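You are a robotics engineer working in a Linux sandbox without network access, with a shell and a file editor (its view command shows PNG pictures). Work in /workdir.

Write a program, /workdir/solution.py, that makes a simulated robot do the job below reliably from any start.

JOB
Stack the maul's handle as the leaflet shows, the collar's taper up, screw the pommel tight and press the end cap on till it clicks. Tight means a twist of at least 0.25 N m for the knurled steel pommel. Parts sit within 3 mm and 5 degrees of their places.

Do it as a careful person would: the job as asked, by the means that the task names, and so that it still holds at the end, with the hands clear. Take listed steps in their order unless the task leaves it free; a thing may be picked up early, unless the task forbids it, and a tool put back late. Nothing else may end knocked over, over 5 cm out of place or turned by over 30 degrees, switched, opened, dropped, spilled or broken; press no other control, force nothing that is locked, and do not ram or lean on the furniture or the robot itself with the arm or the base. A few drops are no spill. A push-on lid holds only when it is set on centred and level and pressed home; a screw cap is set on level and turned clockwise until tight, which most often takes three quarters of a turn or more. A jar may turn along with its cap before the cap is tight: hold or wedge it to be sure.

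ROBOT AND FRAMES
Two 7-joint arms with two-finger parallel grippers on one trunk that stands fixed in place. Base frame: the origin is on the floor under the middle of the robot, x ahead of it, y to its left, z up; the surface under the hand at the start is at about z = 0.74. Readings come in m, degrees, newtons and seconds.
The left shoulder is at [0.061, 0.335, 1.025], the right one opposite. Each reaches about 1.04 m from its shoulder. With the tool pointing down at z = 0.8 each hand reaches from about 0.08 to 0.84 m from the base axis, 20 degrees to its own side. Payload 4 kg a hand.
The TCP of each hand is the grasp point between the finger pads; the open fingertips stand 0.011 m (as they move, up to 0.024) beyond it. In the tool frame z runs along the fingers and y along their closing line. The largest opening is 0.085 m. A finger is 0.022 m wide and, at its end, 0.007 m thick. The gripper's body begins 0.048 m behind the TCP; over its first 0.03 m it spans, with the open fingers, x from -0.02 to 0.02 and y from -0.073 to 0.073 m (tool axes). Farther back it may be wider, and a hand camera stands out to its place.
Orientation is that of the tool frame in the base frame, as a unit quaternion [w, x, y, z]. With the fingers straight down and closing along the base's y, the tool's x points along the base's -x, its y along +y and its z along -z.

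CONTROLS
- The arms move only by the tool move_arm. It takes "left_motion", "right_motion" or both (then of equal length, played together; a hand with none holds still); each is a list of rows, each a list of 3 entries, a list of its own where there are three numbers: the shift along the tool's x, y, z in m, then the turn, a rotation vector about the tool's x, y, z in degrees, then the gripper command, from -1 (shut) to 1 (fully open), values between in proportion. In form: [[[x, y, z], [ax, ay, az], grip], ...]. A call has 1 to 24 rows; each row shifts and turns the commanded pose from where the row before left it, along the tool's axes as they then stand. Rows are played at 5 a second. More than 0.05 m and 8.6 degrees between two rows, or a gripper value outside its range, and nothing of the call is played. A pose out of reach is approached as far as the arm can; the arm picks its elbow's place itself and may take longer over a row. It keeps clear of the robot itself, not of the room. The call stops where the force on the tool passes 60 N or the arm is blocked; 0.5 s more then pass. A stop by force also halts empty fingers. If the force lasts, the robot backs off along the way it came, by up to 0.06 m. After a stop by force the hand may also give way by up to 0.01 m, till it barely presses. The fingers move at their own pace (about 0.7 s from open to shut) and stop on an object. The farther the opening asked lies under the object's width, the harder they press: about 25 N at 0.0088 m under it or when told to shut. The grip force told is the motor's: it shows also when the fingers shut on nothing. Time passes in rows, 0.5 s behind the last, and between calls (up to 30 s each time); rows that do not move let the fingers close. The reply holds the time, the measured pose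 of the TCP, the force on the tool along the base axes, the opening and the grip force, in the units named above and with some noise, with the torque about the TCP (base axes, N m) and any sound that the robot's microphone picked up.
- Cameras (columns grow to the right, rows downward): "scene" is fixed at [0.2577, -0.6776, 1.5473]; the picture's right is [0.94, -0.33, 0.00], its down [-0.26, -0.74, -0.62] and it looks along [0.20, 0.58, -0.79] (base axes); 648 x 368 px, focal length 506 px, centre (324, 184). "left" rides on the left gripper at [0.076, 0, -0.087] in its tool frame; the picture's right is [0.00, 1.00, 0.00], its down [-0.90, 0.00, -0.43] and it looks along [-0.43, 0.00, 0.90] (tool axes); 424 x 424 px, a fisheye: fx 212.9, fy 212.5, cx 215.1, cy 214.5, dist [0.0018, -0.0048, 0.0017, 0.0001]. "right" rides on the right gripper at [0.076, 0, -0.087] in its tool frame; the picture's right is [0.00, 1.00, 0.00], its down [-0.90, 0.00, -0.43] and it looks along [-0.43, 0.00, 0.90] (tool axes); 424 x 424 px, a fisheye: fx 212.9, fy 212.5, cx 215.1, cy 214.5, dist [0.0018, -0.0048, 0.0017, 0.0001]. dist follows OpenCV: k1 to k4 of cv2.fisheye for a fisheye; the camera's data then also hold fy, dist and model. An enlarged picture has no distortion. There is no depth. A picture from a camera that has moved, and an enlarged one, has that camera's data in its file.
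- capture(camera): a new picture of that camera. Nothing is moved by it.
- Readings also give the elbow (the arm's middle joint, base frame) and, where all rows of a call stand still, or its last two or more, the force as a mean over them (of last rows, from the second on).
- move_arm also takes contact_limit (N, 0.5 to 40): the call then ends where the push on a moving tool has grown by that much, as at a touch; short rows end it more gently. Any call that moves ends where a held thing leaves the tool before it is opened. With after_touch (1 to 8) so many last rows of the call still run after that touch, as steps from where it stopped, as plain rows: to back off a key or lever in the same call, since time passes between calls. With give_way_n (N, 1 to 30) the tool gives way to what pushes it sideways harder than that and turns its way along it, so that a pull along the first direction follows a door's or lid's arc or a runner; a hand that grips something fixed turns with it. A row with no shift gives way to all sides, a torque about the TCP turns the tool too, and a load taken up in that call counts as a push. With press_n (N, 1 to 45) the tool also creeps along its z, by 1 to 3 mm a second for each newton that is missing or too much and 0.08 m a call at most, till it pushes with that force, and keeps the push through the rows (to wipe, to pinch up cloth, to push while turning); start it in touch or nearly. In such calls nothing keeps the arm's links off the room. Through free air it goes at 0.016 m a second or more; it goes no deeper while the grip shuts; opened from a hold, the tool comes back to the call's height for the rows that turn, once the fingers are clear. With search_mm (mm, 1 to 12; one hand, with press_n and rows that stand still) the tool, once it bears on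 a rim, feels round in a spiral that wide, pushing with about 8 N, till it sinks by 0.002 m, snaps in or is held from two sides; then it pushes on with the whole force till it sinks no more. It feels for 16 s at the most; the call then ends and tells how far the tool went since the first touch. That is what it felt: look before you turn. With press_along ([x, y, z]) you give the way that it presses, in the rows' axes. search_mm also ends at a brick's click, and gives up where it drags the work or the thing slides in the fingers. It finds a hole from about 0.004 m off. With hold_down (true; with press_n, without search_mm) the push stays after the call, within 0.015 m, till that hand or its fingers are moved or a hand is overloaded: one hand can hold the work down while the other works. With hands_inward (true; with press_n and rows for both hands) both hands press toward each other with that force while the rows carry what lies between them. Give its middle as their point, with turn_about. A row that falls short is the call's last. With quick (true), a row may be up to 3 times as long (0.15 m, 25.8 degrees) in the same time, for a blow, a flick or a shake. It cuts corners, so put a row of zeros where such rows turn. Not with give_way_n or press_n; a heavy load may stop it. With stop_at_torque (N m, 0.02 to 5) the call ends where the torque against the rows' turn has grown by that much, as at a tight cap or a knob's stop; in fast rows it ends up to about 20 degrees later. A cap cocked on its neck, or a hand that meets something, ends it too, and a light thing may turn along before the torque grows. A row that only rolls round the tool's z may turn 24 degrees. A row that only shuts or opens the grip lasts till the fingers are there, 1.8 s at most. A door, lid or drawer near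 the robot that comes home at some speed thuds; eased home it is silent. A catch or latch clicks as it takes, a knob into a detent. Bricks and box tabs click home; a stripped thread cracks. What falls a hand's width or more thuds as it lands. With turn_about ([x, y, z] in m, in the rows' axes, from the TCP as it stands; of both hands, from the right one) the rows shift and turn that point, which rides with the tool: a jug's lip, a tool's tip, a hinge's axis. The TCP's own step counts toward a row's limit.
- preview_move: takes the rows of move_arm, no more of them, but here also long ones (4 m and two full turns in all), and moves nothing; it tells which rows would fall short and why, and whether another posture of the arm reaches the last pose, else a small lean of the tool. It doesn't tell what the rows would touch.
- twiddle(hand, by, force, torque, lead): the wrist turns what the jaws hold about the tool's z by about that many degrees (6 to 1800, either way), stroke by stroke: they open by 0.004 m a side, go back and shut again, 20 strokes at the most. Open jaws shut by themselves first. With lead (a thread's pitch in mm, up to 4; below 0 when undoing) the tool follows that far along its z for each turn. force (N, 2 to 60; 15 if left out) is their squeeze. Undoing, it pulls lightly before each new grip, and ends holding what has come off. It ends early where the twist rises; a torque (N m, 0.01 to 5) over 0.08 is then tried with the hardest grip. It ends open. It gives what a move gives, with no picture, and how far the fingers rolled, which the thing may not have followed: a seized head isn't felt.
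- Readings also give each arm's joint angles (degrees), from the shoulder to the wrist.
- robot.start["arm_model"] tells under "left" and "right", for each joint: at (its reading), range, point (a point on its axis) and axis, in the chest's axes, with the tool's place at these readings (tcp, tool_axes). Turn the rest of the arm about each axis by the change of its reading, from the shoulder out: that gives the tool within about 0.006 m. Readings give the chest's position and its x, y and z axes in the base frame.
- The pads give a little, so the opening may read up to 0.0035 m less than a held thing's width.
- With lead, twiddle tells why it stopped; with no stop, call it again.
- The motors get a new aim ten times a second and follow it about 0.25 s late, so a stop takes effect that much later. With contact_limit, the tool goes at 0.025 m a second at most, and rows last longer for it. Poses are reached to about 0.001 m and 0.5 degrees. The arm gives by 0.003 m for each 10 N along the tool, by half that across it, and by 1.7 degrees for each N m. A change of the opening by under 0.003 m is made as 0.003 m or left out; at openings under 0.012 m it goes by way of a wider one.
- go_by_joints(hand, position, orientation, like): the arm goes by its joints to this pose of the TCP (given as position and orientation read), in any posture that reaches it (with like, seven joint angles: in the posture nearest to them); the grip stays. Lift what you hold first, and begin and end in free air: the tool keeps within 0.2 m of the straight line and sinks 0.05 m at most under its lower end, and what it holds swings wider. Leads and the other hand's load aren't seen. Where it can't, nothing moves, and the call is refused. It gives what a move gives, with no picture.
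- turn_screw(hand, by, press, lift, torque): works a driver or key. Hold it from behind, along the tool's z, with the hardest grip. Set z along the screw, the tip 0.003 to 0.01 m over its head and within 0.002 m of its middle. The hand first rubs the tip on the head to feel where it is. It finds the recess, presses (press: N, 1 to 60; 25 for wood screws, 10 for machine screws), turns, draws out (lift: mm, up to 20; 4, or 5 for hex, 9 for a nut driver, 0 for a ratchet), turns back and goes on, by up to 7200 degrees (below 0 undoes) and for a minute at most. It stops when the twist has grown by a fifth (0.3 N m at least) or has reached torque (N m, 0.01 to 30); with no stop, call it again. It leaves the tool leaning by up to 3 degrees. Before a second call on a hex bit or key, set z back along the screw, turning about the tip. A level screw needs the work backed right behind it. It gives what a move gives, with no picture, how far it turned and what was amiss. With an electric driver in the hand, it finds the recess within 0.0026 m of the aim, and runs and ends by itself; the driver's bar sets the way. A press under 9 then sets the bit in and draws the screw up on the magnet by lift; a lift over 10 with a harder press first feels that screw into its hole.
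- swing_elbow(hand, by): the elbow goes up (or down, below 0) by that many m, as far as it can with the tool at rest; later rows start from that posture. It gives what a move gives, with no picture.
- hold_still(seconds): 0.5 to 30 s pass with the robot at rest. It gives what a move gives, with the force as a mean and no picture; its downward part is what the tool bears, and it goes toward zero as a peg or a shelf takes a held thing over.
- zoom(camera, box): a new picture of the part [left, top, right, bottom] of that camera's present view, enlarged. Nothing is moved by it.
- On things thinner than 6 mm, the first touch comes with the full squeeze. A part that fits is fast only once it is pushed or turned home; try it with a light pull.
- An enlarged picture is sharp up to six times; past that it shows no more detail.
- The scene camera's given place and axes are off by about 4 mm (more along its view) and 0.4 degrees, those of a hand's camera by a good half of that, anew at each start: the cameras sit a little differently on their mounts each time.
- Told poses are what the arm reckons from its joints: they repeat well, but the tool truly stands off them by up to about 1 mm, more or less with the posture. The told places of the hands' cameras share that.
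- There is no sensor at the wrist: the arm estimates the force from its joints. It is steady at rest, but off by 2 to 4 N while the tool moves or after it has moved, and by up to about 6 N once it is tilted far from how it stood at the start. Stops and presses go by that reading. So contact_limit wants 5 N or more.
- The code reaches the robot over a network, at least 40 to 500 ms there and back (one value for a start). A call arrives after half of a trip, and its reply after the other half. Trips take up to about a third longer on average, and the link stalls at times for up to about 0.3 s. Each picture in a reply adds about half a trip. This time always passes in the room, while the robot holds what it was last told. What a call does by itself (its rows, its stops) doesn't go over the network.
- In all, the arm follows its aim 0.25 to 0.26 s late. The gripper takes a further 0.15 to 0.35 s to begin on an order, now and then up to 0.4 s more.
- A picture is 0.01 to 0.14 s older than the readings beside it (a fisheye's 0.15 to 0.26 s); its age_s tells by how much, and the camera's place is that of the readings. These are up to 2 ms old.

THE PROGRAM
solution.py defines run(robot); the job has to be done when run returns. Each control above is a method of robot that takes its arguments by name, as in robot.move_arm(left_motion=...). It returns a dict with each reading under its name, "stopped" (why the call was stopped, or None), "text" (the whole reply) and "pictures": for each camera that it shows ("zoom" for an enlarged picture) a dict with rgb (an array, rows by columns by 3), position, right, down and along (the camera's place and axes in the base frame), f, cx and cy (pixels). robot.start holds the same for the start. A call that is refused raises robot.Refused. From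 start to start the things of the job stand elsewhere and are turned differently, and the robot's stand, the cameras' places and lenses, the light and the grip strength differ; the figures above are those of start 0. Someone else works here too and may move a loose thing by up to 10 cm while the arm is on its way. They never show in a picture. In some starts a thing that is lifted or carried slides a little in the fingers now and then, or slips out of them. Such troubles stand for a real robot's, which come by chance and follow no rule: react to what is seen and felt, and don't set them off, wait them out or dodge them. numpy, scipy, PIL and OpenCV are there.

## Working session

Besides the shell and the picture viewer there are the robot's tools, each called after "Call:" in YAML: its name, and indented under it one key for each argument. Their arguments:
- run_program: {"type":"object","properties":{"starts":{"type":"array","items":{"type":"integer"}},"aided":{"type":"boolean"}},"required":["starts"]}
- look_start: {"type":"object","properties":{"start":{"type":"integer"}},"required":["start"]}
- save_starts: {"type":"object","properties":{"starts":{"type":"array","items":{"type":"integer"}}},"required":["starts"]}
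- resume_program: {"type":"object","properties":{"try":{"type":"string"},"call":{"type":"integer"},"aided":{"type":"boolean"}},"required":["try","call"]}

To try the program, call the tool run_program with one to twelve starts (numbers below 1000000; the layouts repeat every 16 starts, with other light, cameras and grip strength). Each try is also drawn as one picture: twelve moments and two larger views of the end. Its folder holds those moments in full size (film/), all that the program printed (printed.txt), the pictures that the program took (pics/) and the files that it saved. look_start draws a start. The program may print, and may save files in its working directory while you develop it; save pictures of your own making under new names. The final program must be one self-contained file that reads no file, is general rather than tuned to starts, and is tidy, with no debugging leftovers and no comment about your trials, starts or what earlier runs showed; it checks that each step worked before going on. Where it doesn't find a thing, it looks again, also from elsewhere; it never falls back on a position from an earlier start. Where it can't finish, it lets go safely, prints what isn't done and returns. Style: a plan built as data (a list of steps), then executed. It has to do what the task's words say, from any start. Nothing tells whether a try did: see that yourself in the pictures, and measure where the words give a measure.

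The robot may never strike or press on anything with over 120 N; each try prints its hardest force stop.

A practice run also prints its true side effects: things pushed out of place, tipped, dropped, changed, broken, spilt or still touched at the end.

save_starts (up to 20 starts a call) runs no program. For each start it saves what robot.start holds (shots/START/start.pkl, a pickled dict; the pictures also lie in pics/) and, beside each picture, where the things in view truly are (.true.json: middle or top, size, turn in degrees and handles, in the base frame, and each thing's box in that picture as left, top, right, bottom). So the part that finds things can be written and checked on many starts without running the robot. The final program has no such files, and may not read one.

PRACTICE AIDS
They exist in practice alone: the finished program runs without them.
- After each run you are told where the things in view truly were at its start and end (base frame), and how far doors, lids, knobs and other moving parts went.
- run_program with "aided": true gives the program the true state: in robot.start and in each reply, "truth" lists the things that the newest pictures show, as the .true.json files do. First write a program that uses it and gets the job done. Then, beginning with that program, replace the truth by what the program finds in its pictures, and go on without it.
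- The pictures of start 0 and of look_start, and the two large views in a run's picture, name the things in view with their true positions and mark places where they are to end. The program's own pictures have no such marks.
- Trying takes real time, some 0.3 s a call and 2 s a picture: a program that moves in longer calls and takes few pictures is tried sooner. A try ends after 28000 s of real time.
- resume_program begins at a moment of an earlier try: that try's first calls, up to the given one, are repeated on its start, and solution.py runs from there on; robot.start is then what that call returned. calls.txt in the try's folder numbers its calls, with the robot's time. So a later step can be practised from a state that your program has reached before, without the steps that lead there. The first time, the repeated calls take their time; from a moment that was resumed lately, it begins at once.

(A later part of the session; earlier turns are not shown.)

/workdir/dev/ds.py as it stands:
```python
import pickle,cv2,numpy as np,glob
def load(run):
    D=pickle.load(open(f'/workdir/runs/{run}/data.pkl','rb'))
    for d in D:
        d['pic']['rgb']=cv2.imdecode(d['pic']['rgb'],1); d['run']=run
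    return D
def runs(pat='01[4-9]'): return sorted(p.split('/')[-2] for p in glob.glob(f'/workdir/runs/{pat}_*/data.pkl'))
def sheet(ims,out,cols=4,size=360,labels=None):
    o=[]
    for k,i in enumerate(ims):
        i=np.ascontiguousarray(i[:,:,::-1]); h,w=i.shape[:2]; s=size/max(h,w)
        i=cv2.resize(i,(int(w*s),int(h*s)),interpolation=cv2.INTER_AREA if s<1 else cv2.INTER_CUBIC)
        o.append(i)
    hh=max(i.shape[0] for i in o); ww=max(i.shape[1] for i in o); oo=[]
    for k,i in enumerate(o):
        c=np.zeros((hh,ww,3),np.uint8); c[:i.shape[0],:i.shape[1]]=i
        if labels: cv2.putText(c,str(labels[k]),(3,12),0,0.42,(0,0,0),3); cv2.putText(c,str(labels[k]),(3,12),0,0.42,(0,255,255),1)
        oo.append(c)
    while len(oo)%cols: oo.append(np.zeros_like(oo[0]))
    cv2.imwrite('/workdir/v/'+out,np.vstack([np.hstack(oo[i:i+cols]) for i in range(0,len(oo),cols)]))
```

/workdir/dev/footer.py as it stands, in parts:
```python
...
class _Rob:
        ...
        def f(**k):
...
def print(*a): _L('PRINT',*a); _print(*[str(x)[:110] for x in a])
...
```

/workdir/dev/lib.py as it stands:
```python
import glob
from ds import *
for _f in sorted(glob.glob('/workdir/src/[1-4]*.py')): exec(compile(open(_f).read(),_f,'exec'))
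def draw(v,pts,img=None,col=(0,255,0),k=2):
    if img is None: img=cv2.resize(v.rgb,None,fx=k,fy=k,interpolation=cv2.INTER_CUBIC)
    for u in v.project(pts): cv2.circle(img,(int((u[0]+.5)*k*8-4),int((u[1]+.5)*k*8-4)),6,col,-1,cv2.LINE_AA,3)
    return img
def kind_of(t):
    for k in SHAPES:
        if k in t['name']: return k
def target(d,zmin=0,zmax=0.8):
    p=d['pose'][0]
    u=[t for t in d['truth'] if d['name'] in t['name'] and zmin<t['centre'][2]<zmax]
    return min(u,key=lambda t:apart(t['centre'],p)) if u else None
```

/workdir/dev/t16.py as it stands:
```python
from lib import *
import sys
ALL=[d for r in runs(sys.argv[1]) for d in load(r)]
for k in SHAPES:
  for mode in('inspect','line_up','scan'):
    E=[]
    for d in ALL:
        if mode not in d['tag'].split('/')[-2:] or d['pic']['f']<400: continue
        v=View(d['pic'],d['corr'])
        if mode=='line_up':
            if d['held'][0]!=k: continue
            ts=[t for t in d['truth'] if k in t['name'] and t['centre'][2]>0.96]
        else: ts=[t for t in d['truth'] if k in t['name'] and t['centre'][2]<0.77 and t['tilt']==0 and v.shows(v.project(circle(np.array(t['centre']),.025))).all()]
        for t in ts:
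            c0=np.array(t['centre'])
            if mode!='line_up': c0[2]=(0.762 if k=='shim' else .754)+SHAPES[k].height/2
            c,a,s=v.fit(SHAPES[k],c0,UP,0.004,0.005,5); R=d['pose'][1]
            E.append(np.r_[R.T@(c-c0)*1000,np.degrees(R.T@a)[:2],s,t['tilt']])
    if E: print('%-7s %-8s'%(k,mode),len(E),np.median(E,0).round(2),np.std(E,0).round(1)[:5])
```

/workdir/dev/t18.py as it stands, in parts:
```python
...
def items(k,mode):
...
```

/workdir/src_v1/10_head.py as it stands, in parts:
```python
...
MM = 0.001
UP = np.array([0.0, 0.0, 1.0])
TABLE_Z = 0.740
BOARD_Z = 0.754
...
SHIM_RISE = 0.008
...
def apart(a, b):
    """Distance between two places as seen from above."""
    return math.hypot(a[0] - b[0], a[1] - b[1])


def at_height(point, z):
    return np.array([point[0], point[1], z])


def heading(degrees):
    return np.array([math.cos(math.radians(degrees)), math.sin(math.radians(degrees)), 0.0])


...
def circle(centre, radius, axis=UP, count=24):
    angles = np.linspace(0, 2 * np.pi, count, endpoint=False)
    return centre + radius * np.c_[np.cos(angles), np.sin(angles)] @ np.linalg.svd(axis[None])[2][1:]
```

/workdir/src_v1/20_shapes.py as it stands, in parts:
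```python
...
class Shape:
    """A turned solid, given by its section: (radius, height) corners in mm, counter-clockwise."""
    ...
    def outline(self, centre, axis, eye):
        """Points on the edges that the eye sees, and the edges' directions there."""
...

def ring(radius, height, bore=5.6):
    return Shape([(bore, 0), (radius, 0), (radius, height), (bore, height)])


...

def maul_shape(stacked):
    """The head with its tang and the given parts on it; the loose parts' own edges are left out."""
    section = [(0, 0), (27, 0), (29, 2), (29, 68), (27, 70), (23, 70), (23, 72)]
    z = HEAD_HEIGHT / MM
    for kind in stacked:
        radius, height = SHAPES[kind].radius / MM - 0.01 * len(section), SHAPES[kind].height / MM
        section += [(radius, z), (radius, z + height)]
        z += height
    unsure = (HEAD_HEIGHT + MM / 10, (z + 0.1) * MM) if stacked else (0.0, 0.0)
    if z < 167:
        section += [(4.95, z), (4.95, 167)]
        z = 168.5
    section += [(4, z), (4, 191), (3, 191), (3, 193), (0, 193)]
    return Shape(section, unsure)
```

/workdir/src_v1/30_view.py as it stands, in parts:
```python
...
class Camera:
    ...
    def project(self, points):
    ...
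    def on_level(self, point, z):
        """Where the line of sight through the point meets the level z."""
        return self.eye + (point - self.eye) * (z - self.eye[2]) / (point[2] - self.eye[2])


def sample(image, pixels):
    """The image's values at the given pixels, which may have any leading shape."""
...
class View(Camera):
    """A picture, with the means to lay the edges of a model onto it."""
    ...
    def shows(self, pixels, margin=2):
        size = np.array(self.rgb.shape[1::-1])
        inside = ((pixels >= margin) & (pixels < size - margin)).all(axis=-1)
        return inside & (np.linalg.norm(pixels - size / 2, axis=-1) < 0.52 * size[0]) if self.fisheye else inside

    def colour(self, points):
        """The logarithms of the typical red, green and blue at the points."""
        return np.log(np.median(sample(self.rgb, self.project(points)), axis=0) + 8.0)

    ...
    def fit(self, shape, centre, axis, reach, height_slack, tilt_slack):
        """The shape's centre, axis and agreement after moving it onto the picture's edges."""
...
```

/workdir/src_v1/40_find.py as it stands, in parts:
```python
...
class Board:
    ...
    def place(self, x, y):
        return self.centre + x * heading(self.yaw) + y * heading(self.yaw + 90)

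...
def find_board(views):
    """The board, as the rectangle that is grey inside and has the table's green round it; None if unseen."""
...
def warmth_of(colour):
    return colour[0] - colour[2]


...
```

```bash
cd /workdir && python3 - <<'E'
import re
p='src/20_shapes.py'; s=open(p).read()
old=s[s.index('def ring('):s.index('def maul_shape')]
new='''def washer(radius, height):
    """A leather washer; its rounded edges make it look a little smaller than it is."""
    return Shape([(5.9, 0), (radius - 0.45, 0), (radius - 0.15, height), (5.35, height)])


SHAPES = {
    "collar": Shape([(5.7, 0), (20.8, 0), (20.9, 4), (15.5, 13), (5.7, 13)]),
    "black": washer(15, 9),
    "red": washer(16, 9),
    "orange": washer(17, 11),
    "cream": washer(17, 11),
    "shim": Shape([(5.7, 0), (16.25, 0), (16.25, 3), (5.7, 3)]),
    "pommel": Shape([(4.7, 0), (16.6, 0), (18, 13), (4.5, 13)]),
    "cap": Shape([(0, 0), (8.55, 0), (8.8, 7.7), (8.2, 8.7), (6.4, 10.9), (3.5, 12.5), (0, 13)]),
}


'''
open(p,'w').write(s.replace(old,new))
E
cd dev && python3 t16.py '01[89]' | grep -v scan
cat > t19.py <<'E'
# features for identification
from lib import *
import pickle
from multiprocessing import Pool
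def one(r):
    D=load(r); out=[]
    greys={}
    if 'grey' not in D[-1]:
        raws=[d for d in D if d['tag']=='raw']; vs=[View(d['pic']) for d in raws]; b=find_board(vs)
        for d,v in zip(raws,vs):
            sg=1 if d['arm']=='left' else -1
            greys[d['arm']]=v.colour(np.array([b.place(x,y*sg) for x,y in product(np.linspace(-.15,.15,9),np.linspace(.1,.34,9))]))
    for i,d in enumerate(D):
        if d['pic']['f']<400 or d['pic'].get('model')=='fisheye': continue
        if not(d['tag']=='hover' or d['tag'].split('/')[-2:][0] in('inspect','scan')): continue
        v=View(d['pic'],d.get('corr',np.zeros(6))); g=d.get('grey',greys.get(d['arm']))
        for t in d['truth']:
            k=kind_of(t)
            if not k or 'centre' not in t or t['tilt']>1 or t['centre'][2]>0.77: continue
            c=np.array(t['centre'])
            if not v.shows(v.project(circle(c,0.03))).all(): continue
            if 'scan' not in d['tag'] and apart(c,d['pose'][0])>0.012: continue
            c,_,s=v.fit(SHAPES[k],c,UP,0.006,0.003,0.5)
            spot=c+SHAPES[k].height/2*UP; small=k=='cap'
            face=np.vstack([circle(spot, radius * MM) for radius in ((3, 5, 6) if small else (8, 10, 12))])
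            col=v.colour(face); sur=v.colour(circle(spot,0.032))
            lev=BOARD_Z if c[2]>0.753 else TABLE_Z
            fits={}
            for kk in SHAPES:
                if (kk=='cap')!=small: continue
                S=SHAPES[kk]; F=[]
                for z in [lev]+[BOARD_Z+SHIM_RISE]*(kk=='shim'):
                    cc,aa,ss=v.fit(S,v.on_level(spot,z+S.height)-S.height/2*UP,UP,0.009,0.0007,0.5)
                    F.append((ss,len(S.outline(cc,aa,v.eye)[0])*S.radius/12))
                fits[kk]=max(F)
            out.append(dict(run=r,i=i,k=k,near='scan' not in d['tag'],col=col,sur=sur,g=g,fits=fits,c=c))
    return out
if __name__=='__main__':
    with Pool(2) as p: R=sum(p.map(one,runs('01[4589]')),[])
    pickle.dump(R,open('../v/feat.pkl','wb')); print(len(R))
E
OMP_NUM_THREADS=1 python3 t19.py
```

```text
collar  inspect  9 [ 0.23  0.07 -0.25 -0.34 -0.05  0.6   0.  ] [0.6 0.8 0.9 0.2 0.1]
collar  line_up  8 [ 0.55 -0.28 -0.05 -0.08 -0.02  0.61  0.  ] [0.7 0.7 0.3 0.4 0.7]
black   inspect  19 [ 1.03 -0.36 -0.43 -2.86 -0.7   0.75  0.  ] [0.9 0.7 1.8 7.4 1.2]
black   line_up  15 [ 0.29 -0.05  0.86  0.54  0.33  0.71  0.  ] [0.6 0.5 0.5 1.3 0.8]
red     inspect  16 [ 0.89  0.05 -0.41 -0.12 -0.32  0.79  0.  ] [1.2 0.6 1.6 1.4 1.1]
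red     line_up  15 [ 0.23 -0.21  0.8   0.5  -0.02  0.72  0.  ] [0.9 0.4 0.8 1.3 1.1]
orange  inspect  18 [ 0.6   0.08 -0.34 -0.18 -0.25  0.8   0.  ] [0.9 0.7 0.9 4.8 0.9]
orange  line_up  16 [-0.02 -0.23  0.94  0.76 -0.04  0.68  0.  ] [0.8 0.7 0.8 1.1 0.9]
cream   inspect  20 [ 1.18  0.06 -0.72 -0.4   0.06  0.86  0.  ] [0.8 0.5 0.5 0.2 0.2]
cream   line_up  15 [ 0.01 -0.13  0.74  0.53 -0.12  0.69  0.  ] [0.8 0.4 0.7 1.  0.9]
shim    inspect  19 [ 0.52 -0.16 -0.26  0.44  0.15  0.77  0.  ] [0.8 0.6 2.1 0.7 0.5]
shim    line_up  15 [-0.35 -0.1   0.87  0.48 -0.02  0.73  1.  ] [0.8 0.4 1.  3.4 1.1]
pommel  inspect  8 [ 0.81 -0.17 -0.43 -0.38  0.26  0.79  0.  ] [0.7 0.6 0.5 0.3 0.3]
pommel  line_up  8 [-0.26 -0.14  0.37  0.62  0.18  0.67  0.  ] [0.7 0.3 0.5 1.5 0.3]
cap     inspect  7 [ 1.19  0.07 -2.05  0.66 -0.12  0.77  0.  ] [1.  0.8 0.5 2.3 0.3]
cap     line_up  7 [ 0.71  0.33 -0.25  1.97  0.09  0.69  1.  ] [1.1 0.4 0.8 2.6 1. ]
134
```

```bash
cd /workdir/dev && python3 - <<'E'
from lib import *
R=pickle.load(open('../v/feat.pkl','rb'))
print(Counter((r['run'],r['near']) for r in R))
D=load('015_start102'); print([(d['tag'],round(d['pic']['f']),d['pic'].get('model'),d['pic']['rgb'].shape) for d in D[:14]])
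D=load('019_start17'); print([(d['tag'],round(d['pic']['f'])) for d in D[12:36]])
E
```

```text
Counter({('015_start105', True): 15, ('014_start21', True): 14, ('015_start106', True): 14, ('014_start19', True): 13, ('015_start100', True): 13, ('015_start102', True): 13, ('015_start103', True): 13, ('015_start104', True): 13, ('015_start107', True): 13, ('015_start108', True): 13})
[('raw', 213, 'fisheye', (424, 424, 3)), ('raw', 213, 'fisheye', (424, 424, 3)), ('survey', 307, None, (424, 424, 3)), ('fingers', 612, None, (424, 424, 3)), ('survey', 307, None, (424, 424, 3)), ('survey', 310, None, (424, 424, 3)), ('fingers', 612, None, (424, 424, 3)), ('survey', 307, None, (424, 424, 3)), ('hover', 800, None, (424, 424, 3)), ('hoverraw', 213, 'fisheye', (424, 424, 3)), ('place', 534, None, (424, 424, 3)), ('low', 480, None, (424, 424, 3)), ('after', 840, None, (424, 424, 3)), ('hover', 808, None, (424, 424, 3))]
[('carry_out/calibrate/above_maul', 793), ('carry_out/carry_out/calibrate', 793), ('carry_out/carry_out/find_the_board', 213), ('carry_out/carry_out/find_the_board', 213), ('find_the_parts/survey/scan', 282), ('find_the_parts/survey/scan', 884), ('find_the_parts/survey/scan', 781), ('find_the_parts/survey/scan', 862), ('find_the_parts/survey/scan', 664), ('find_the_parts/survey/scan', 282), ('find_the_parts/survey/scan', 606), ('find_the_parts/survey/scan', 875), ('find_the_parts/survey/scan', 1020), ('find_the_parts/survey/scan', 736), ('find_the_parts/survey/scan', 1152), ('find_the_parts/survey/scan', 736), ('find_the_parts/survey/scan', 279), ('find_the_parts/survey/scan', 1081), ('find_the_parts/survey/scan', 1141), ('find_the_parts/survey/scan', 791), ('find_the_parts/survey/scan', 1234), ('find_the_parts/survey/scan', 1176), ('find_the_parts/survey/scan', 284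), ('find_the_parts/survey/scan', 997)]
```

```bash
cd /workdir/dev && sed -i "s/d\['tag'\].split('\/')\[-2:\]\[0\] in/d['tag'].split('\/')[-1] in/" t19.py && OMP_NUM_THREADS=1 python3 t19.py && cat > t20.py <<'E'
from lib import *
R=pickle.load(open('../v/feat.pkl','rb'))
pc=lambda a:np.percentile(a,[0,3,50,97,100]).round(2).tolist()
for k in SHAPES:
  for near in (True,False):
    Q=[r for r in R if r['k']==k and r['near']==near]
    w=np.array([warmth_of(r['col']-r['g']) for r in Q]); hue=np.array([(r['col']-r['g'])[0]-(r['col']-r['g'])[1] for r in Q])/np.maximum(w,.1)
    li=[r['col'].max()-r['sur'].max() for r in Q]
    print(k,'near' if near else 'far',len(Q),'w',pc(w),'hue',pc(hue),'light',pc(li))
    sc=lambda f:(f[0]-0.3)*f[1]/0.2
    print('      own ag',pc([r['fits'][k][0] for r in Q])[:3],'margins',{kk:pc([sc(r['fits'][k])-sc(r['fits'][kk]) for r in Q])[:3:2] for kk in Q[0]['fits'] if kk!=k and kk!='orange' and (k,kk)!=('orange','cream')})
E
python3 t20.py
```

```text
383
collar near 19 w [-0.03, 0.07, 1.02, 1.11, 1.14] hue [-0.07, 0.04, 0.26, 0.28, 0.28] light [-0.07, 0.06, 0.38, 1.07, 1.09]
      own ag [0.55, 0.56, 0.59] margins {'black': [0.46, 0.5], 'red': [0.15, 0.19], 'cream': [0.41, 0.47], 'shim': [0.08, 0.14], 'pommel': [0.42, 0.48]}
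collar far 9 w [0.92, 0.93, 1.02, 1.06, 1.06] hue [0.21, 0.22, 0.26, 0.27, 0.27] light [0.02, 0.07, 0.42, 0.88, 0.9]
      own ag [0.6, 0.61, 0.79] margins {'black': [0.36, 0.57], 'red': [0.18, 0.38], 'cream': [0.47, 0.65], 'shim': [0.11, 0.28], 'pommel': [0.35, 0.68]}
black near 38 w [-0.13, -0.12, -0.03, 0.04, 0.04] hue [-0.44, -0.31, 0.08, 0.39, 0.45] light [-1.55, -1.19, -0.82, -0.01, 0.09]
      own ag [0.53, 0.55, 0.71] margins {'collar': [0.2, 0.42], 'red': [-0.13, 0.3], 'cream': [0.08, 0.38], 'shim': [-0.07, 0.26], 'pommel': [0.14, 0.41]}
black far 15 w [-0.05, -0.04, -0.02, 0.02, 0.03] hue [-0.06, -0.01, 0.14, 0.3, 0.3] light [-0.95, -0.94, -0.83, -0.64, -0.61]
      own ag [0.63, 0.65, 0.74] margins {'collar': [0.23, 0.42], 'red': [0.06, 0.17], 'cream': [0.15, 0.35], 'shim': [0.01, 0.12], 'pommel': [0.16, 0.42]}
red near 36 w [0.33, 0.35, 0.94, 1.12, 1.14] hue [0.94, 0.95, 0.99, 1.17, 1.17] light [-0.09, -0.07, 0.13, 0.35, 0.45]
      own ag [0.58, 0.63, 0.77] margins {'collar': [0.04, 0.28], 'black': [-0.11, 0.36], 'cream': [0.17, 0.4], 'shim': [-0.07, 0.09], 'pommel': [0.29, 0.44]}
red far 21 w [0.51, 0.52, 0.87, 1.05, 1.06] hue [0.92, 0.94, 0.99, 1.08, 1.09] light [0.02, 0.03, 0.16, 0.29, 0.29]
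      own ag [0.7, 0.75, 0.82] margins {'collar': [0.18, 0.34], 'black': [0.08, 0.24], 'cream': [0.13, 0.26], 'shim': [-0.11, 0.02], 'pommel': [0.27, 0.37]}
orange near 37 w [0.53, 0.53, 1.16, 1.27, 1.3] hue [0.44, 0.45, 0.48, 0.63, 0.66] light [0.2, 0.27, 0.39, 0.61, 0.68]
      own ag [0.54, 0.62, 0.8] margins {'collar': [0.09, 0.54], 'black': [0.27, 0.55], 'red': [-0.01, 0.48], 'shim': [-0.21, 0.27], 'pommel': [0.14, 0.43]}
orange far 17 w [0.71, 0.84, 1.1, 1.23, 1.27] hue [0.44, 0.46, 0.48, 0.51, 0.51] light [0.26, 0.27, 0.44, 0.59, 0.61]
      own ag [0.73, 0.75, 0.8] margins {'collar': [0.39, 0.5], 'black': [0.4, 0.47], 'red': [0.2, 0.34], 'shim': [-0.12, -0.0], 'pommel': [0.25, 0.38]}
cream near 41 w [0.03, 0.06, 0.15, 0.2, 0.21] hue [0.13, 0.18, 0.34, 0.52, 0.56] light [0.08, 0.09, 0.54, 0.66, 0.73]
      own ag [0.72, 0.8, 0.85] margins {'collar': [0.44, 0.56], 'black': [0.51, 0.59], 'red': [0.34, 0.53], 'shim': [0.02, 0.3], 'pommel': [0.25, 0.49]}
cream far 24 w [0.0, 0.01, 0.14, 0.17, 0.19] hue [-0.43, -0.17, 0.34, 0.52, 0.52] light [0.1, 0.1, 0.45, 0.65, 0.66]
      own ag [0.76, 0.79, 0.91] margins {'collar': [0.46, 0.57], 'black': [0.44, 0.5], 'red': [0.27, 0.39], 'shim': [-0.09, 0.19], 'pommel': [0.25, 0.46]}
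shim near 39 w [-0.02, 0.03, 1.0, 1.07, 1.14] hue [0.04, 0.06, 0.26, 0.52, 0.56] light [-0.14, -0.11, 0.36, 0.76, 0.85]
      own ag [0.46, 0.57, 0.76] margins {'collar': [0.12, 0.4], 'black': [0.15, 0.42], 'red': [-0.02, 0.31], 'cream': [-0.15, 0.26], 'pommel': [0.11, 0.45]}
shim far 27 w [-0.05, -0.05, 0.66, 1.04, 1.1] hue [-0.14, -0.14, 0.24, 0.45, 0.47] light [0.08, 0.16, 0.51, 0.79, 0.9]
      own ag [0.83, 0.85, 0.93] margins {'collar': [0.38, 0.46], 'black': [0.38, 0.42], 'red': [0.04, 0.1], 'cream': [0.18, 0.33], 'pommel': [0.34, 0.48]}
pommel near 20 w [-0.02, -0.02, 0.03, 0.14, 0.15] hue [-0.06, -0.05, 0.16, 0.52, 0.6] light [-0.3, -0.19, 0.51, 1.09, 1.17]
      own ag [0.54, 0.63, 0.78] margins {'collar': [0.21, 0.52], 'black': [0.33, 0.58], 'red': [0.28, 0.55], 'cream': [0.26, 0.48], 'shim': [0.32, 0.55]}
pommel far 12 w [-0.05, -0.05, 0.05, 0.11, 0.11] hue [-0.14, -0.14, 0.22, 0.47, 0.48] light [0.31, 0.32, 0.54, 0.68, 0.7]
      own ag [0.78, 0.79, 0.88] margins {'collar': [0.4, 0.54], 'black': [0.45, 0.6], 'red': [0.47, 0.58], 'cream': [0.34, 0.43], 'shim': [0.4, 0.49]}
cap near 17 w [0.93, 0.94, 0.98, 1.05, 1.09] hue [0.26, 0.26, 0.27, 0.3, 0.31] light [-0.35, -0.26, 0.09, 0.32, 0.32]
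      own ag [0.57, 0.61, 0.75] margins {}
cap far 11 w [1.02, 1.02, 1.06, 1.09, 1.09] hue [0.26, 0.26, 0.26, 0.28, 0.28] light [-0.12, -0.12, 0.02, 0.21, 0.22]
      own ag [0.63, 0.63, 0.71] margins {}
```

```bash
cd /workdir/dev && cat > t21.py <<'E'
from lib import *
R=pickle.load(open('../v/feat.pkl','rb'))
pc=lambda a:np.percentile(a,[0,10,50,90,100]).round(2).tolist()
cur=None; out={}
for r in R:
    if r['k'] in('red','orange','cap') or warmth_of(r['col']-r['g'])>0.45: continue
    if cur!=r['run']: cur=r['run']; D=load(cur)
    d=D[r['i']]; v=View(d['pic'],d.get('corr',np.zeros(6))); spot=r['c']+SHAPES[r['k']].height/2*UP
    P=np.vstack([circle(spot,q*MM,count=48) for q in np.arange(1,20.1,0.5)])
    L=np.log(sample(cv2.GaussianBlur(v.rgb,(0,0),0.8),v.project(P)).astype(float)+8)-r['g']; w=L[:,0]-L[:,2]
    out.setdefault((r['k'],r['near']),[]).append(np.percentile(w,[94,97]))
    if r['k'] in('shim','collar'): print(r['run'],r['i'],r['k'],r['near'],np.percentile(w,[94,97]).round(2),{k:round((f[0]-.3)*f[1]/.2,2) for k,f in r['fits'].items() if k in('shim','collar','cream','pommel')},round(r['col'].max()-r['sur'].max(),2))
for k,a in out.items(): print(k,len(a),pc(np.array(a)[:,0]),pc(np.array(a)[:,1]))
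D=load('019_start19')
for i,p in((85,[.427,-.250,.762]),(71,[.419,.119,.762])):
    v=View(D[i]['pic'],D[i]['corr']); c=v.colour(np.vstack([circle(np.array(p),q*MM) for q in(3,5,6)]))-D[i]['grey']; print('pedestal',c[0]-c[2],(c[0]-c[1])/(c[0]-c[2]))
E
python3 t21.py
```

```text
014_start21 56 shim True [0.84 1.03] {'collar': np.float64(-0.01), 'cream': np.float64(0.34), 'shim': np.float64(0.49), 'pommel': np.float64(0.05)} 0.68
015_start102 48 shim True [0.87 1.07] {'collar': np.float64(0.04), 'cream': np.float64(0.32), 'shim': np.float64(0.46), 'pommel': np.float64(0.05)} 0.52
015_start104 48 shim True [0.74 0.85] {'collar': np.float64(0.03), 'cream': np.float64(0.38), 'shim': np.float64(0.52), 'pommel': np.float64(0.01)} 0.76
015_start107 48 shim True [0.84 0.97] {'collar': np.float64(0.15), 'cream': np.float64(0.19), 'shim': np.float64(0.47), 'pommel': np.float64(-0.03)} 0.56
015_start108 48 shim True [0.9  1.18] {'collar': np.float64(0.33), 'cream': np.float64(0.15), 'shim': np.float64(0.45), 'pommel': np.float64(0.0)} 0.69
018_start0 21 shim False [0.65 0.82] {'collar': np.float64(0.09), 'cream': np.float64(0.32), 'shim': np.float64(0.65), 'pommel': np.float64(0.24)} 0.51
018_start0 35 collar True [1.43 1.55] {'collar': np.float64(0.6), 'cream': np.float64(0.07), 'shim': np.float64(0.47), 'pommel': np.float64(0.06)} 1.06
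019_start17 26 shim False [0.58 0.71] {'collar': np.float64(0.0), 'cream': np.float64(0.33), 'shim': np.float64(0.6), 'pommel': np.float64(0.25)} 0.19
019_start18 33 collar True [1.3  1.35] {'collar': np.float64(0.56), 'cream': np.float64(0.08), 'shim': np.float64(0.47), 'pommel': np.float64(0.05)} 0.65
019_start18 68 shim True [0.88 1.06] {'collar': np.float64(0.26), 'cream': np.float64(0.16), 'shim': np.float64(0.48), 'pommel': np.float64(-0.01)} 0.57
019_start18 71 shim True [0.86 1.03] {'collar': np.float64(0.32), 'cream': np.float64(0.18), 'shim': np.float64(0.48), 'pommel': np.float64(0.02)} 0.52
019_start19 44 shim True [0.84 1.03] {'collar': np.float64(0.32), 'cream': np.float64(0.16), 'shim': np.float64(0.48), 'pommel': np.float64(0.02)} 0.46
019_start19 67 shim True [0.86 1.06] {'collar': np.float64(0.33), 'cream': np.float64(0.15), 'shim': np.float64(0.47), 'pommel': np.float64(0.01)} 0.53
019_start19 68 shim True [0.61 0.86] {'collar': np.float64(0.28), 'cream': np.float64(0.01), 'shim': np.float64(0.44), 'pommel': np.float64(-0.02)} 0.48
019_start19 70 shim False [0.38 0.41] {'collar': np.float64(0.24), 'cream': np.float64(0.28), 'shim': np.float64(0.63), 'pommel': np.float64(0.04)} 0.37
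019_start19 71 shim False [0.32 0.39] {'collar': np.float64(0.24), 'cream': np.float64(0.19), 'shim': np.float64(0.62), 'pommel': np.float64(0.04)} 0.31
019_start19 80 shim False [0.39 0.44] {'collar': np.float64(0.24), 'cream': np.float64(0.23), 'shim': np.float64(0.62), 'pommel': np.float64(0.02)} 0.37
019_start19 101 shim False [0.33 0.41] {'collar': np.float64(0.24), 'cream': np.float64(0.21), 'shim': np.float64(0.62), 'pommel': np.float64(0.03)} 0.3
019_start19 116 shim False [0.39 0.43] {'collar': np.float64(0.23), 'cream': np.float64(0.22), 'shim': np.float64(0.63), 'pommel': np.float64(0.03)} 0.37
019_start20 15 shim False [0.65 0.8 ] {'collar': np.float64(0.23), 'cream': np.float64(0.49), 'shim': np.float64(0.68), 'pommel': np.float64(0.27)} 0.67
019_start20 24 shim False [0.63 0.76] {'collar': np.float64(0.21), 'cream': np.float64(0.48), 'shim': np.float64(0.67), 'pommel': np.float64(0.32)} 0.62
019_start21 15 shim False [0.76 0.86] {'collar': np.float64(0.23), 'cream': np.float64(0.34), 'shim': np.float64(0.68), 'pommel': np.float64(0.24)} 0.76
019_start21 31 collar True [1.19 1.25] {'collar': np.float64(0.61), 'cream': np.float64(0.08), 'shim': np.float64(0.48), 'pommel': np.float64(0.04)} 0.9
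019_start24 15 shim False [0.7  0.79] {'collar': np.float64(0.14), 'cream': np.float64(0.47), 'shim': np.float64(0.66), 'pommel': np.float64(0.14)} 0.66
('black', True) 38 [-0.0, 0.01, 0.03, 0.09, 0.15] [0.0, 0.02, 0.05, 0.11, 0.33]
('cream', True) 41 [0.16, 0.2, 0.3, 0.38, 0.43] [0.17, 0.21, 0.32, 0.4, 0.45]
('pommel', True) 20 [0.01, 0.02, 0.08, 0.13, 0.3] [0.01, 0.03, 0.09, 0.13, 0.33]
('shim', True) 10 [0.61, 0.73, 0.85, 0.88, 0.9] [0.85, 0.86, 1.03, 1.08, 1.18]
('black', False) 15 [-0.01, -0.0, 0.02, 0.04, 0.06] [-0.0, 0.0, 0.02, 0.06, 0.07]
('cream', False) 24 [0.11, 0.15, 0.17, 0.24, 0.26] [0.15, 0.19, 0.21, 0.28, 0.3]
('pommel', False) 12 [0.01, 0.03, 0.07, 0.1, 0.13] [0.01, 0.03, 0.08, 0.1, 0.14]
('shim', False) 11 [0.32, 0.33, 0.58, 0.7, 0.76] [0.39, 0.41, 0.71, 0.82, 0.86]
('collar', True) 3 [1.19, 1.21, 1.3, 1.4, 1.43] [1.25, 1.27, 1.35, 1.51, 1.55]
pedestal 0.6883305520732979 0.4253458625022476
pedestal 0.37090144638670264 0.35207562370482043
```

```bash
cd /workdir && for r in runs/019_start{17,18,20,21,24}; do echo == $r; awk '/STEP set the pommel/,0' $r/log.txt | grep -v -E "maul 0|preview|STEP|choose| id " | cut -c1-170; done; python3 - <<'E'
import json,glob
from collections import Counter
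c=Counter()
for f in glob.glob('/workdir/shots/*/pics/*scene.true.json'):
    d=json.load(open(f)); d=d if isinstance(d,list) else d.get('things',d)
    for t in d:
        if t.get('tilt',0)>1: c[(t['name'],round(t['tilt']/10)*10)]+=1
print(c)
E
```

```text
== runs/019_start17
 398.3   picked pommel 0.0364 [-0.4, 0.0, 18.7]
 405.4   lined [-1.3, -0.0, 19.2] 0.5 miss [0.7, -0.5]
 405.4    move_arm left stopped in row 5 (left hand): the force on the tool changed by as much  z 0.9711 F [0.5, -0.2, 0.5] o 0.0359
 407.0   lowered 929.7 945.4 [0.5, -0.2, 0.5]
 407.0 PRINT set the pommel on: the pommel doesn't go onto the tang
 411.2   lined [-2.0, -0.0, 19.4] 5.3 miss [-0.4, 0.0]
 413.4   lowered 929.7 930.3 [-0.4, -0.5, -1.0]
 416.2   #86 shown pommel True (0.71, 0.1, [0.3, -0.4]) true knurled steel pommel err [1.1, -0.2, 1.2] tilt 0
 442.0    twiddle right None  z 0.952 F [0.1, 0.4, 0.1] o 0.0551 [68.4, 20.6, 64.1, 111.6, -21.6, 60.4, -153.0] 720.0
 494.8    twiddle right None  z 0.9492 F [0.7, 0.8, -0.6] o 0.0541 [68.2, 20.4, 63.4, 112.1, -21.3, 59.5, -153.1] 720.0
 558.5    twiddle right the twist at the wrist rose to the torque asked for  z 0.9492 F [0.9, 0.4, -0.3] o 0.0541 [63.6, 17.7, 55.1, 112.2, -16.5, 57.6, -129.7] 27.0
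 573.1    twiddle right the twist at the wrist rose to the torque asked for  z 0.9483 F [0.1, 0.0, -0.8] o 0.0541 [65.2, 18.5, 57.8, 112.3, -18.0, 57.9, -140.4] 1.0
 601.7    go_by_joints left None  z 1.0998 F [0.1, -1.1, -0.6] o 0.0853 [3.3, 6.7, -1.3, 89.4, 0.0, 83.9, 55.3] 
 609.1   #89 shown pommel True (0.61, 0.1, [0.4, 0.2]) true knurled steel pommel err [-0.7, 0.1, 0.5] tilt 0
 619.4   picked cap 0.0169 [0.2, 0.0, 19.3]
 624.9   lined [0.1, 0.0, 20.4] 5.8 miss [-0.1, 0.3]
 626.7   lowered 940.5 940.0 [-1.2, -1.1, 0.4]
 626.7    move_arm right None snap z 0.9645 F [-2.5, 0.2, 14.8] o 0.0169
 629.3   lowered 930.5 937.7 [-2.5, 0.2, 14.8]
 632.9 PRINT The maul is assembled.
 632.9 elbows (-0.3552, 0.522) board [510.0, -92.0] cpu 29.898797084 pics 92
== runs/019_start18
 488.8   picked pommel 0.0356 [-0.0, 0.0, 18.1]
 488.8    move_arm left stopped in row 4 (left hand): the held thing left the tool; the comman  z 0.8116 F [-1.0, -0.6, -0.5] o 0.0
 490.5 PRINT set the pommel on: the left arm was stopped: stopped in row 4 (left hand): the held thing left the tool; the commanded pose is now the measured one
 510.1   picked pommel 0.0368 [-0.7, 0.0, 18.8]
 518.9   lined [-0.5, -0.0, 19.1] 0.8 miss [0.0, -0.3]
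 521.4   lowered 929.7 929.5 [-1.4, -1.6, -0.7]
 525.1   #89 shown pommel True (0.73, 0.0, [0.7, -0.2]) true knurled steel pommel err [0.1, -0.3, 1.2] tilt 0
 554.2    twiddle right None  z 0.9538 F [-2.0, -1.9, 0.1] o 0.0552 [20.5, 6.6, -20.1, 118.8, 4.0, 55.4, -3.3] 720.0
 616.1    twiddle right None  z 0.9519 F [-0.1, -1.1, 1.8] o 0.0552 [20.9, 6.4, -19.8, 119.4, 4.2, 54.5, -3.7] 720.0
 679.2    twiddle right the twist at the wrist rose to the torque asked for  z 0.952 F [-0.2, -0.6, 1.1] o 0.0552 [22.7, 6.7, -17.7, 119.0, 3.7, 55.1, -24.7] 17.0
 693.0    twiddle right None  z 0.9523 F [0.2, -0.8, 2.5] o 0.0552 [32.0, 6.1, -6.7, 119.2, 1.8, 55.3, -141.9] 120.0
 718.1    go_by_joints left None  z 1.0999 F [0.3, -1.2, 0.2] o 0.0848 [1.0, 6.9, -4.2, 89.2, 0.6, 84.1, 54.7] 
 725.8   #92 shown pommel True (0.63, 0.1, [0.2, 0.2]) true knurled steel pommel err [-1.5, -0.7, 0.5] tilt 0
 738.3   picked cap 0.0176 [1.0, -0.0, 20.2]
 746.6   lined [0.3, -0.0, 21.0] 1.3 miss [0.0, 0.5]
 748.7   lowered 940.5 940.0 [2.6, -3.8, 1.1]
 748.7    move_arm right None snap z 0.9647 F [-1.5, -4.4, 15.1] o 0.0168
 751.6   lowered 930.5 937.2 [-1.5, -4.4, 15.1]
 757.3 PRINT The maul is assembled.
 757.3 elbows (-0.4579, 0.525) board [404.0, -36.0] cpu 34.669185314 pics 95
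== runs/019_start20
 405.6   picked pommel 0.0369 [0.2, 0.0, 18.1]
 410.8   lined [-0.2, 0.0, 18.4] 0.7 miss [0.4, 0.5]
 412.9   lowered 929.7 929.6 [-0.6, 0.1, -1.3]
 415.7   #79 shown pommel True (0.74, 0.1, [0.6, -0.4]) true knurled steel pommel err [1.4, -1.1, 1.2] tilt 0
 438.9    twiddle left None  z 0.9519 F [-0.7, 0.2, 1.0] o 0.0551 [-28.8, 60.7, -123.7, 129.0, 47.0, 93.1, 96.9] 720.0
 491.0    twiddle left None  z 0.9498 F [-0.4, -0.4, 0.5] o 0.0547 [-31.9, 57.7, -121.1, 129.2, 46.3, 89.0, 101.3] 720.0
 554.0    twiddle left the twist at the wrist rose to the torque asked for  z 0.9501 F [-0.4, 1.1, -1.7] o 0.0547 [-37.2, 51.2, -117.2, 129.2, 44.4, 82.0, 84.1] 27.0
 569.3    twiddle left the twist at the wrist rose to the torque asked for  z 0.9503 F [0.3, 0.6, 0.2] o 0.0551 [-36.3, 51.9, -117.6, 129.2, 44.7, 83.0, 86.5] 1.0
 593.6    go_by_joints right None  z 1.1004 F [0.3, 2.0, -3.2] o 0.0851 [2.9, 6.6, -1.5, 89.4, -0.1, 83.9, 55.8] 
 603.0   #82 shown pommel True (0.75, 0.0, [0.3, -0.2]) true knurled steel pommel err [0.6, 0.1, 0.5] tilt 0
 611.7   picked cap 0.0179 [-0.2, -0.0, 19.7]
 618.0   lined [-0.5, -0.0, 20.8] 2.1 miss [0.8, -0.6]
 619.8   lowered 940.5 939.6 [-1.1, 1.1, 0.0]
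 619.8    move_arm left None snap z 0.9649 F [-3.7, 1.8, 18.5] o 0.0179
 622.4   lowered 930.5 937.6 [-3.7, 1.8, 18.5]
 627.4 PRINT The maul is assembled.
 627.4 elbows (-0.344, 0.6269) board [394.0, 62.0] cpu 26.528746747 pics 85
== runs/019_start21
 437.9   picked pommel 0.0367 [-0.7, -0.0, 18.5]
 445.9   lined [-0.9, 0.0, 19.6] 0.7 miss [0.3, -0.6]
 448.1   lowered 929.7 929.4 [0.9, 0.8, -0.6]
 451.0   #86 shown pommel True (0.59, 0.1, [0.9, -0.2]) true knurled steel pommel err [-0.3, -0.7, 1.2] tilt 0
 476.9    twiddle right None  z 0.9536 F [1.0, -1.2, -0.5] o 0.0552 [50.7, 35.2, 41.8, 82.5, -23.4, 71.2, -159.6] 720.0
 528.5    twiddle right None  z 0.9517 F [2.8, 0.2, -1.2] o 0.0548 [48.8, 34.6, 39.2, 82.8, -22.9, 70.4, -160.1] 720.0
 589.4    twiddle right the twist at the wrist rose to the torque asked for  z 0.9521 F [1.5, 0.1, -1.0] o 0.0552 [20.4, 31.9, -9.2, 81.3, 5.5, 67.1, 12.1] 37.0
 614.7    twiddle right the twist at the wrist rose to the torque asked for  z 0.9523 F [2.0, 0.0, -2.2] o 0.054 [21.5, 31.7, -7.3, 81.3, 4.3, 67.2, 4.9] 2.0
 639.3    go_by_joints left None  z 1.1003 F [2.4, 0.0, 0.3] o 0.0848 [2.9, 6.7, -1.8, 89.3, 0.1, 84.1, 55.4] 
 647.0   #89 shown pommel True (0.58, 0.0, [0.3, 0.2]) true knurled steel pommel err [0.3, -0.6, 0.5] tilt 0
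 658.1   picked cap 0.0168 [0.0, -0.0, 19.9]
 664.5   lined [-0.5, 0.0, 21.1] 1.9 miss [0.5, -0.2]
 666.5   lowered 940.5 939.8 [1.8, 0.5, -0.6]
 666.5    move_arm right None snap z 0.965 F [-0.9, -0.6, 9.5] o 0.0168
 669.1   lowered 930.5 937.4 [-0.9, -0.6, 9.5]
 674.1 PRINT The maul is assembled.
 674.1 elbows (-0.3681, 0.4471) board [554.0, -36.0] cpu 30.169613703 pics 92
== runs/019_start24
 404.6   picked pommel 0.0367 [-0.7, -0.0, 17.9]
 413.0   lined [-1.3, -0.0, 17.9] 1.0 miss [1.0, 0.3]
 416.0   lowered 929.7 929.4 [-0.6, 0.3, -2.0]
 419.6   #83 shown pommel True (0.61, 0.1, [0.6, 0.1]) true knurled steel pommel err [-0.5, 0.7, 1.2] tilt 0
 446.1    twiddle right None  z 0.9533 F [-1.1, 0.9, 1.2] o 0.0553 [52.2, 41.4, 38.8, 70.1, -25.8, 77.4, -160.4] 720.0
 496.6    twiddle right None  z 0.9517 F [-0.4, 1.5, 1.4] o 0.0547 [50.4, 40.5, 34.7, 70.6, -23.1, 75.7, -162.4] 720.0
 558.0    twiddle right the twist at the wrist rose to the torque asked for  z 0.9527 F [-1.3, 1.6, 1.7] o 0.0553 [28.2, 38.5, -8.8, 69.1, 5.1, 72.9, -0.8] 54.0
 584.4    twiddle right the twist at the wrist rose to the torque asked for  z 0.9529 F [0.0, -0.2, -0.2] o 0.0544 [29.1, 38.4, -7.3, 69.2, 4.5, 72.7, -6.0] 1.0
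 608.2    go_by_joints left None  z 1.0997 F [0.6, -0.6, 0.2] o 0.0848 [2.7, 6.7, -2.1, 89.4, 0.1, 83.9, 55.4] 
 615.8   #86 shown pommel True (0.68, 0.0, [0.2, 0.1]) true knurled steel pommel err [0.0, -0.6, 0.5] tilt 0
 626.2   picked cap 0.0168 [0.2, 0.0, 20.8]
 632.8   lined [-0.3, 0.0, 21.4] 2.9 miss [-0.8, -0.2]
 634.6   lowered 940.5 940.4 [0.8, 1.1, 1.2]
 634.6    move_arm right None snap z 0.9656 F [-3.5, -1.1, 11.8] o 0.0168
 637.2   lowered 930.5 937.7 [-3.5, -1.1, 11.8]
 642.9 PRINT The maul is assembled.
 642.9 elbows (-0.351, 0.3969) board [496.0, 36.0] cpu 27.680655033 pics 89
Counter({('orange leather washer', 50): 2, ('black leather washer', 50): 1, ('red leather washer', 50): 1, ('black leather washer', 30): 1, ('cream leather washer', 40): 1, ('black leather washer', 40): 1})
```

```bash
cd /workdir/dev && cat > t22.py <<'E'
from lib import *
import sys
from multiprocessing import Pool
def one(r):
    out=[]
    for i,d in enumerate(load(r)):
        t=d['tag'].split('/')[-1]
        if t not in('above_maul','line_up','let_go','hold_head') or d['foot'] is None or not d['corr'].any(): continue
        v=View(d['pic'],d['corr']); S=maul_shape(d['stacked']); h=[t for t in d['truth'] if 'head' in t['name']]
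        if not h: continue
        c0=at_height(h[0]['centre'],.754+S.height/2)
        c,a,s=v.fit(S,c0,UP,0.006,0.001,0.4)
        w=[v.fit(S,c0+q*heading(i*50+k*120),UP,0.006,0.001,0.4) for k,q in enumerate((0.015,0.025,0.06))]
        out.append((t,len(d['stacked']),s,max([x[2] for x in w if apart(x[0],c0)>0.003],default=0),apart(c+a*S.height/2,c0)*1000,r,i))
    return out
if __name__=='__main__':
    with Pool(2) as p: R=sum(p.map(one,runs(sys.argv[1])),[])
    pc=lambda a:np.percentile(a,[0,5,50,95,100]).round(2).tolist()
    for t in('above_maul','line_up','let_go','hold_head'):
        for lo,hi in((0,3),(4,8),(9,13)):
            Q=[x for x in R if x[0]==t and lo<=x[1]<=hi]
            if Q: print(t,lo,hi,len(Q),'right',pc([x[2] for x in Q]),'wrong',pc([x[3] for x in Q])[2:],'tip err',pc([x[4] for x in Q])[2:],min(Q,key=lambda x:x[2])[5:])
E
OMP_NUM_THREADS=1 python3 t22.py '01[89]'
```

```text
above_maul 0 3 35 right [0.54, 0.55, 0.63, 0.67, 0.69] wrong [0.22, 0.28, 0.29] tip err [0.69, 1.32, 1.45] ('019_start19', 48)
above_maul 4 8 38 right [0.52, 0.54, 0.64, 0.68, 0.71] wrong [0.24, 0.29, 0.3] tip err [0.69, 1.17, 1.52] ('019_start19', 57)
above_maul 9 13 35 right [0.55, 0.56, 0.63, 0.68, 0.68] wrong [0.26, 0.31, 0.37] tip err [0.73, 1.68, 1.81] ('019_start17', 88)
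line_up 0 3 32 right [0.53, 0.54, 0.58, 0.68, 0.68] wrong [0.24, 0.37, 0.37] tip err [0.74, 1.3, 1.45] ('019_start17', 41)
line_up 4 8 38 right [0.51, 0.53, 0.59, 0.63, 0.65] wrong [0.28, 0.38, 0.41] tip err [0.76, 1.57, 1.8] ('019_start17', 69)
line_up 9 13 29 right [0.51, 0.51, 0.59, 0.64, 0.66] wrong [0.28, 0.36, 0.38] tip err [0.77, 1.41, 1.45] ('019_start17', 79)
let_go 0 3 32 right [0.37, 0.4, 0.5, 0.56, 0.58] wrong [0.27, 0.33, 0.42] tip err [1.17, 2.23, 2.32] ('019_start19', 38)
let_go 4 8 38 right [0.46, 0.48, 0.58, 0.63, 0.67] wrong [0.28, 0.35, 0.44] tip err [1.07, 2.21, 2.27] ('019_start19', 61)
let_go 9 13 21 right [0.52, 0.52, 0.55, 0.62, 0.66] wrong [0.25, 0.31, 0.34] tip err [0.66, 1.47, 2.03] ('019_start17', 85)
hold_head 9 13 7 right [0.48, 0.5, 0.59, 0.68, 0.69] wrong [0.34, 0.61, 0.67] tip err [2.62, 5.18, 5.79] ('019_start20', 80)
```

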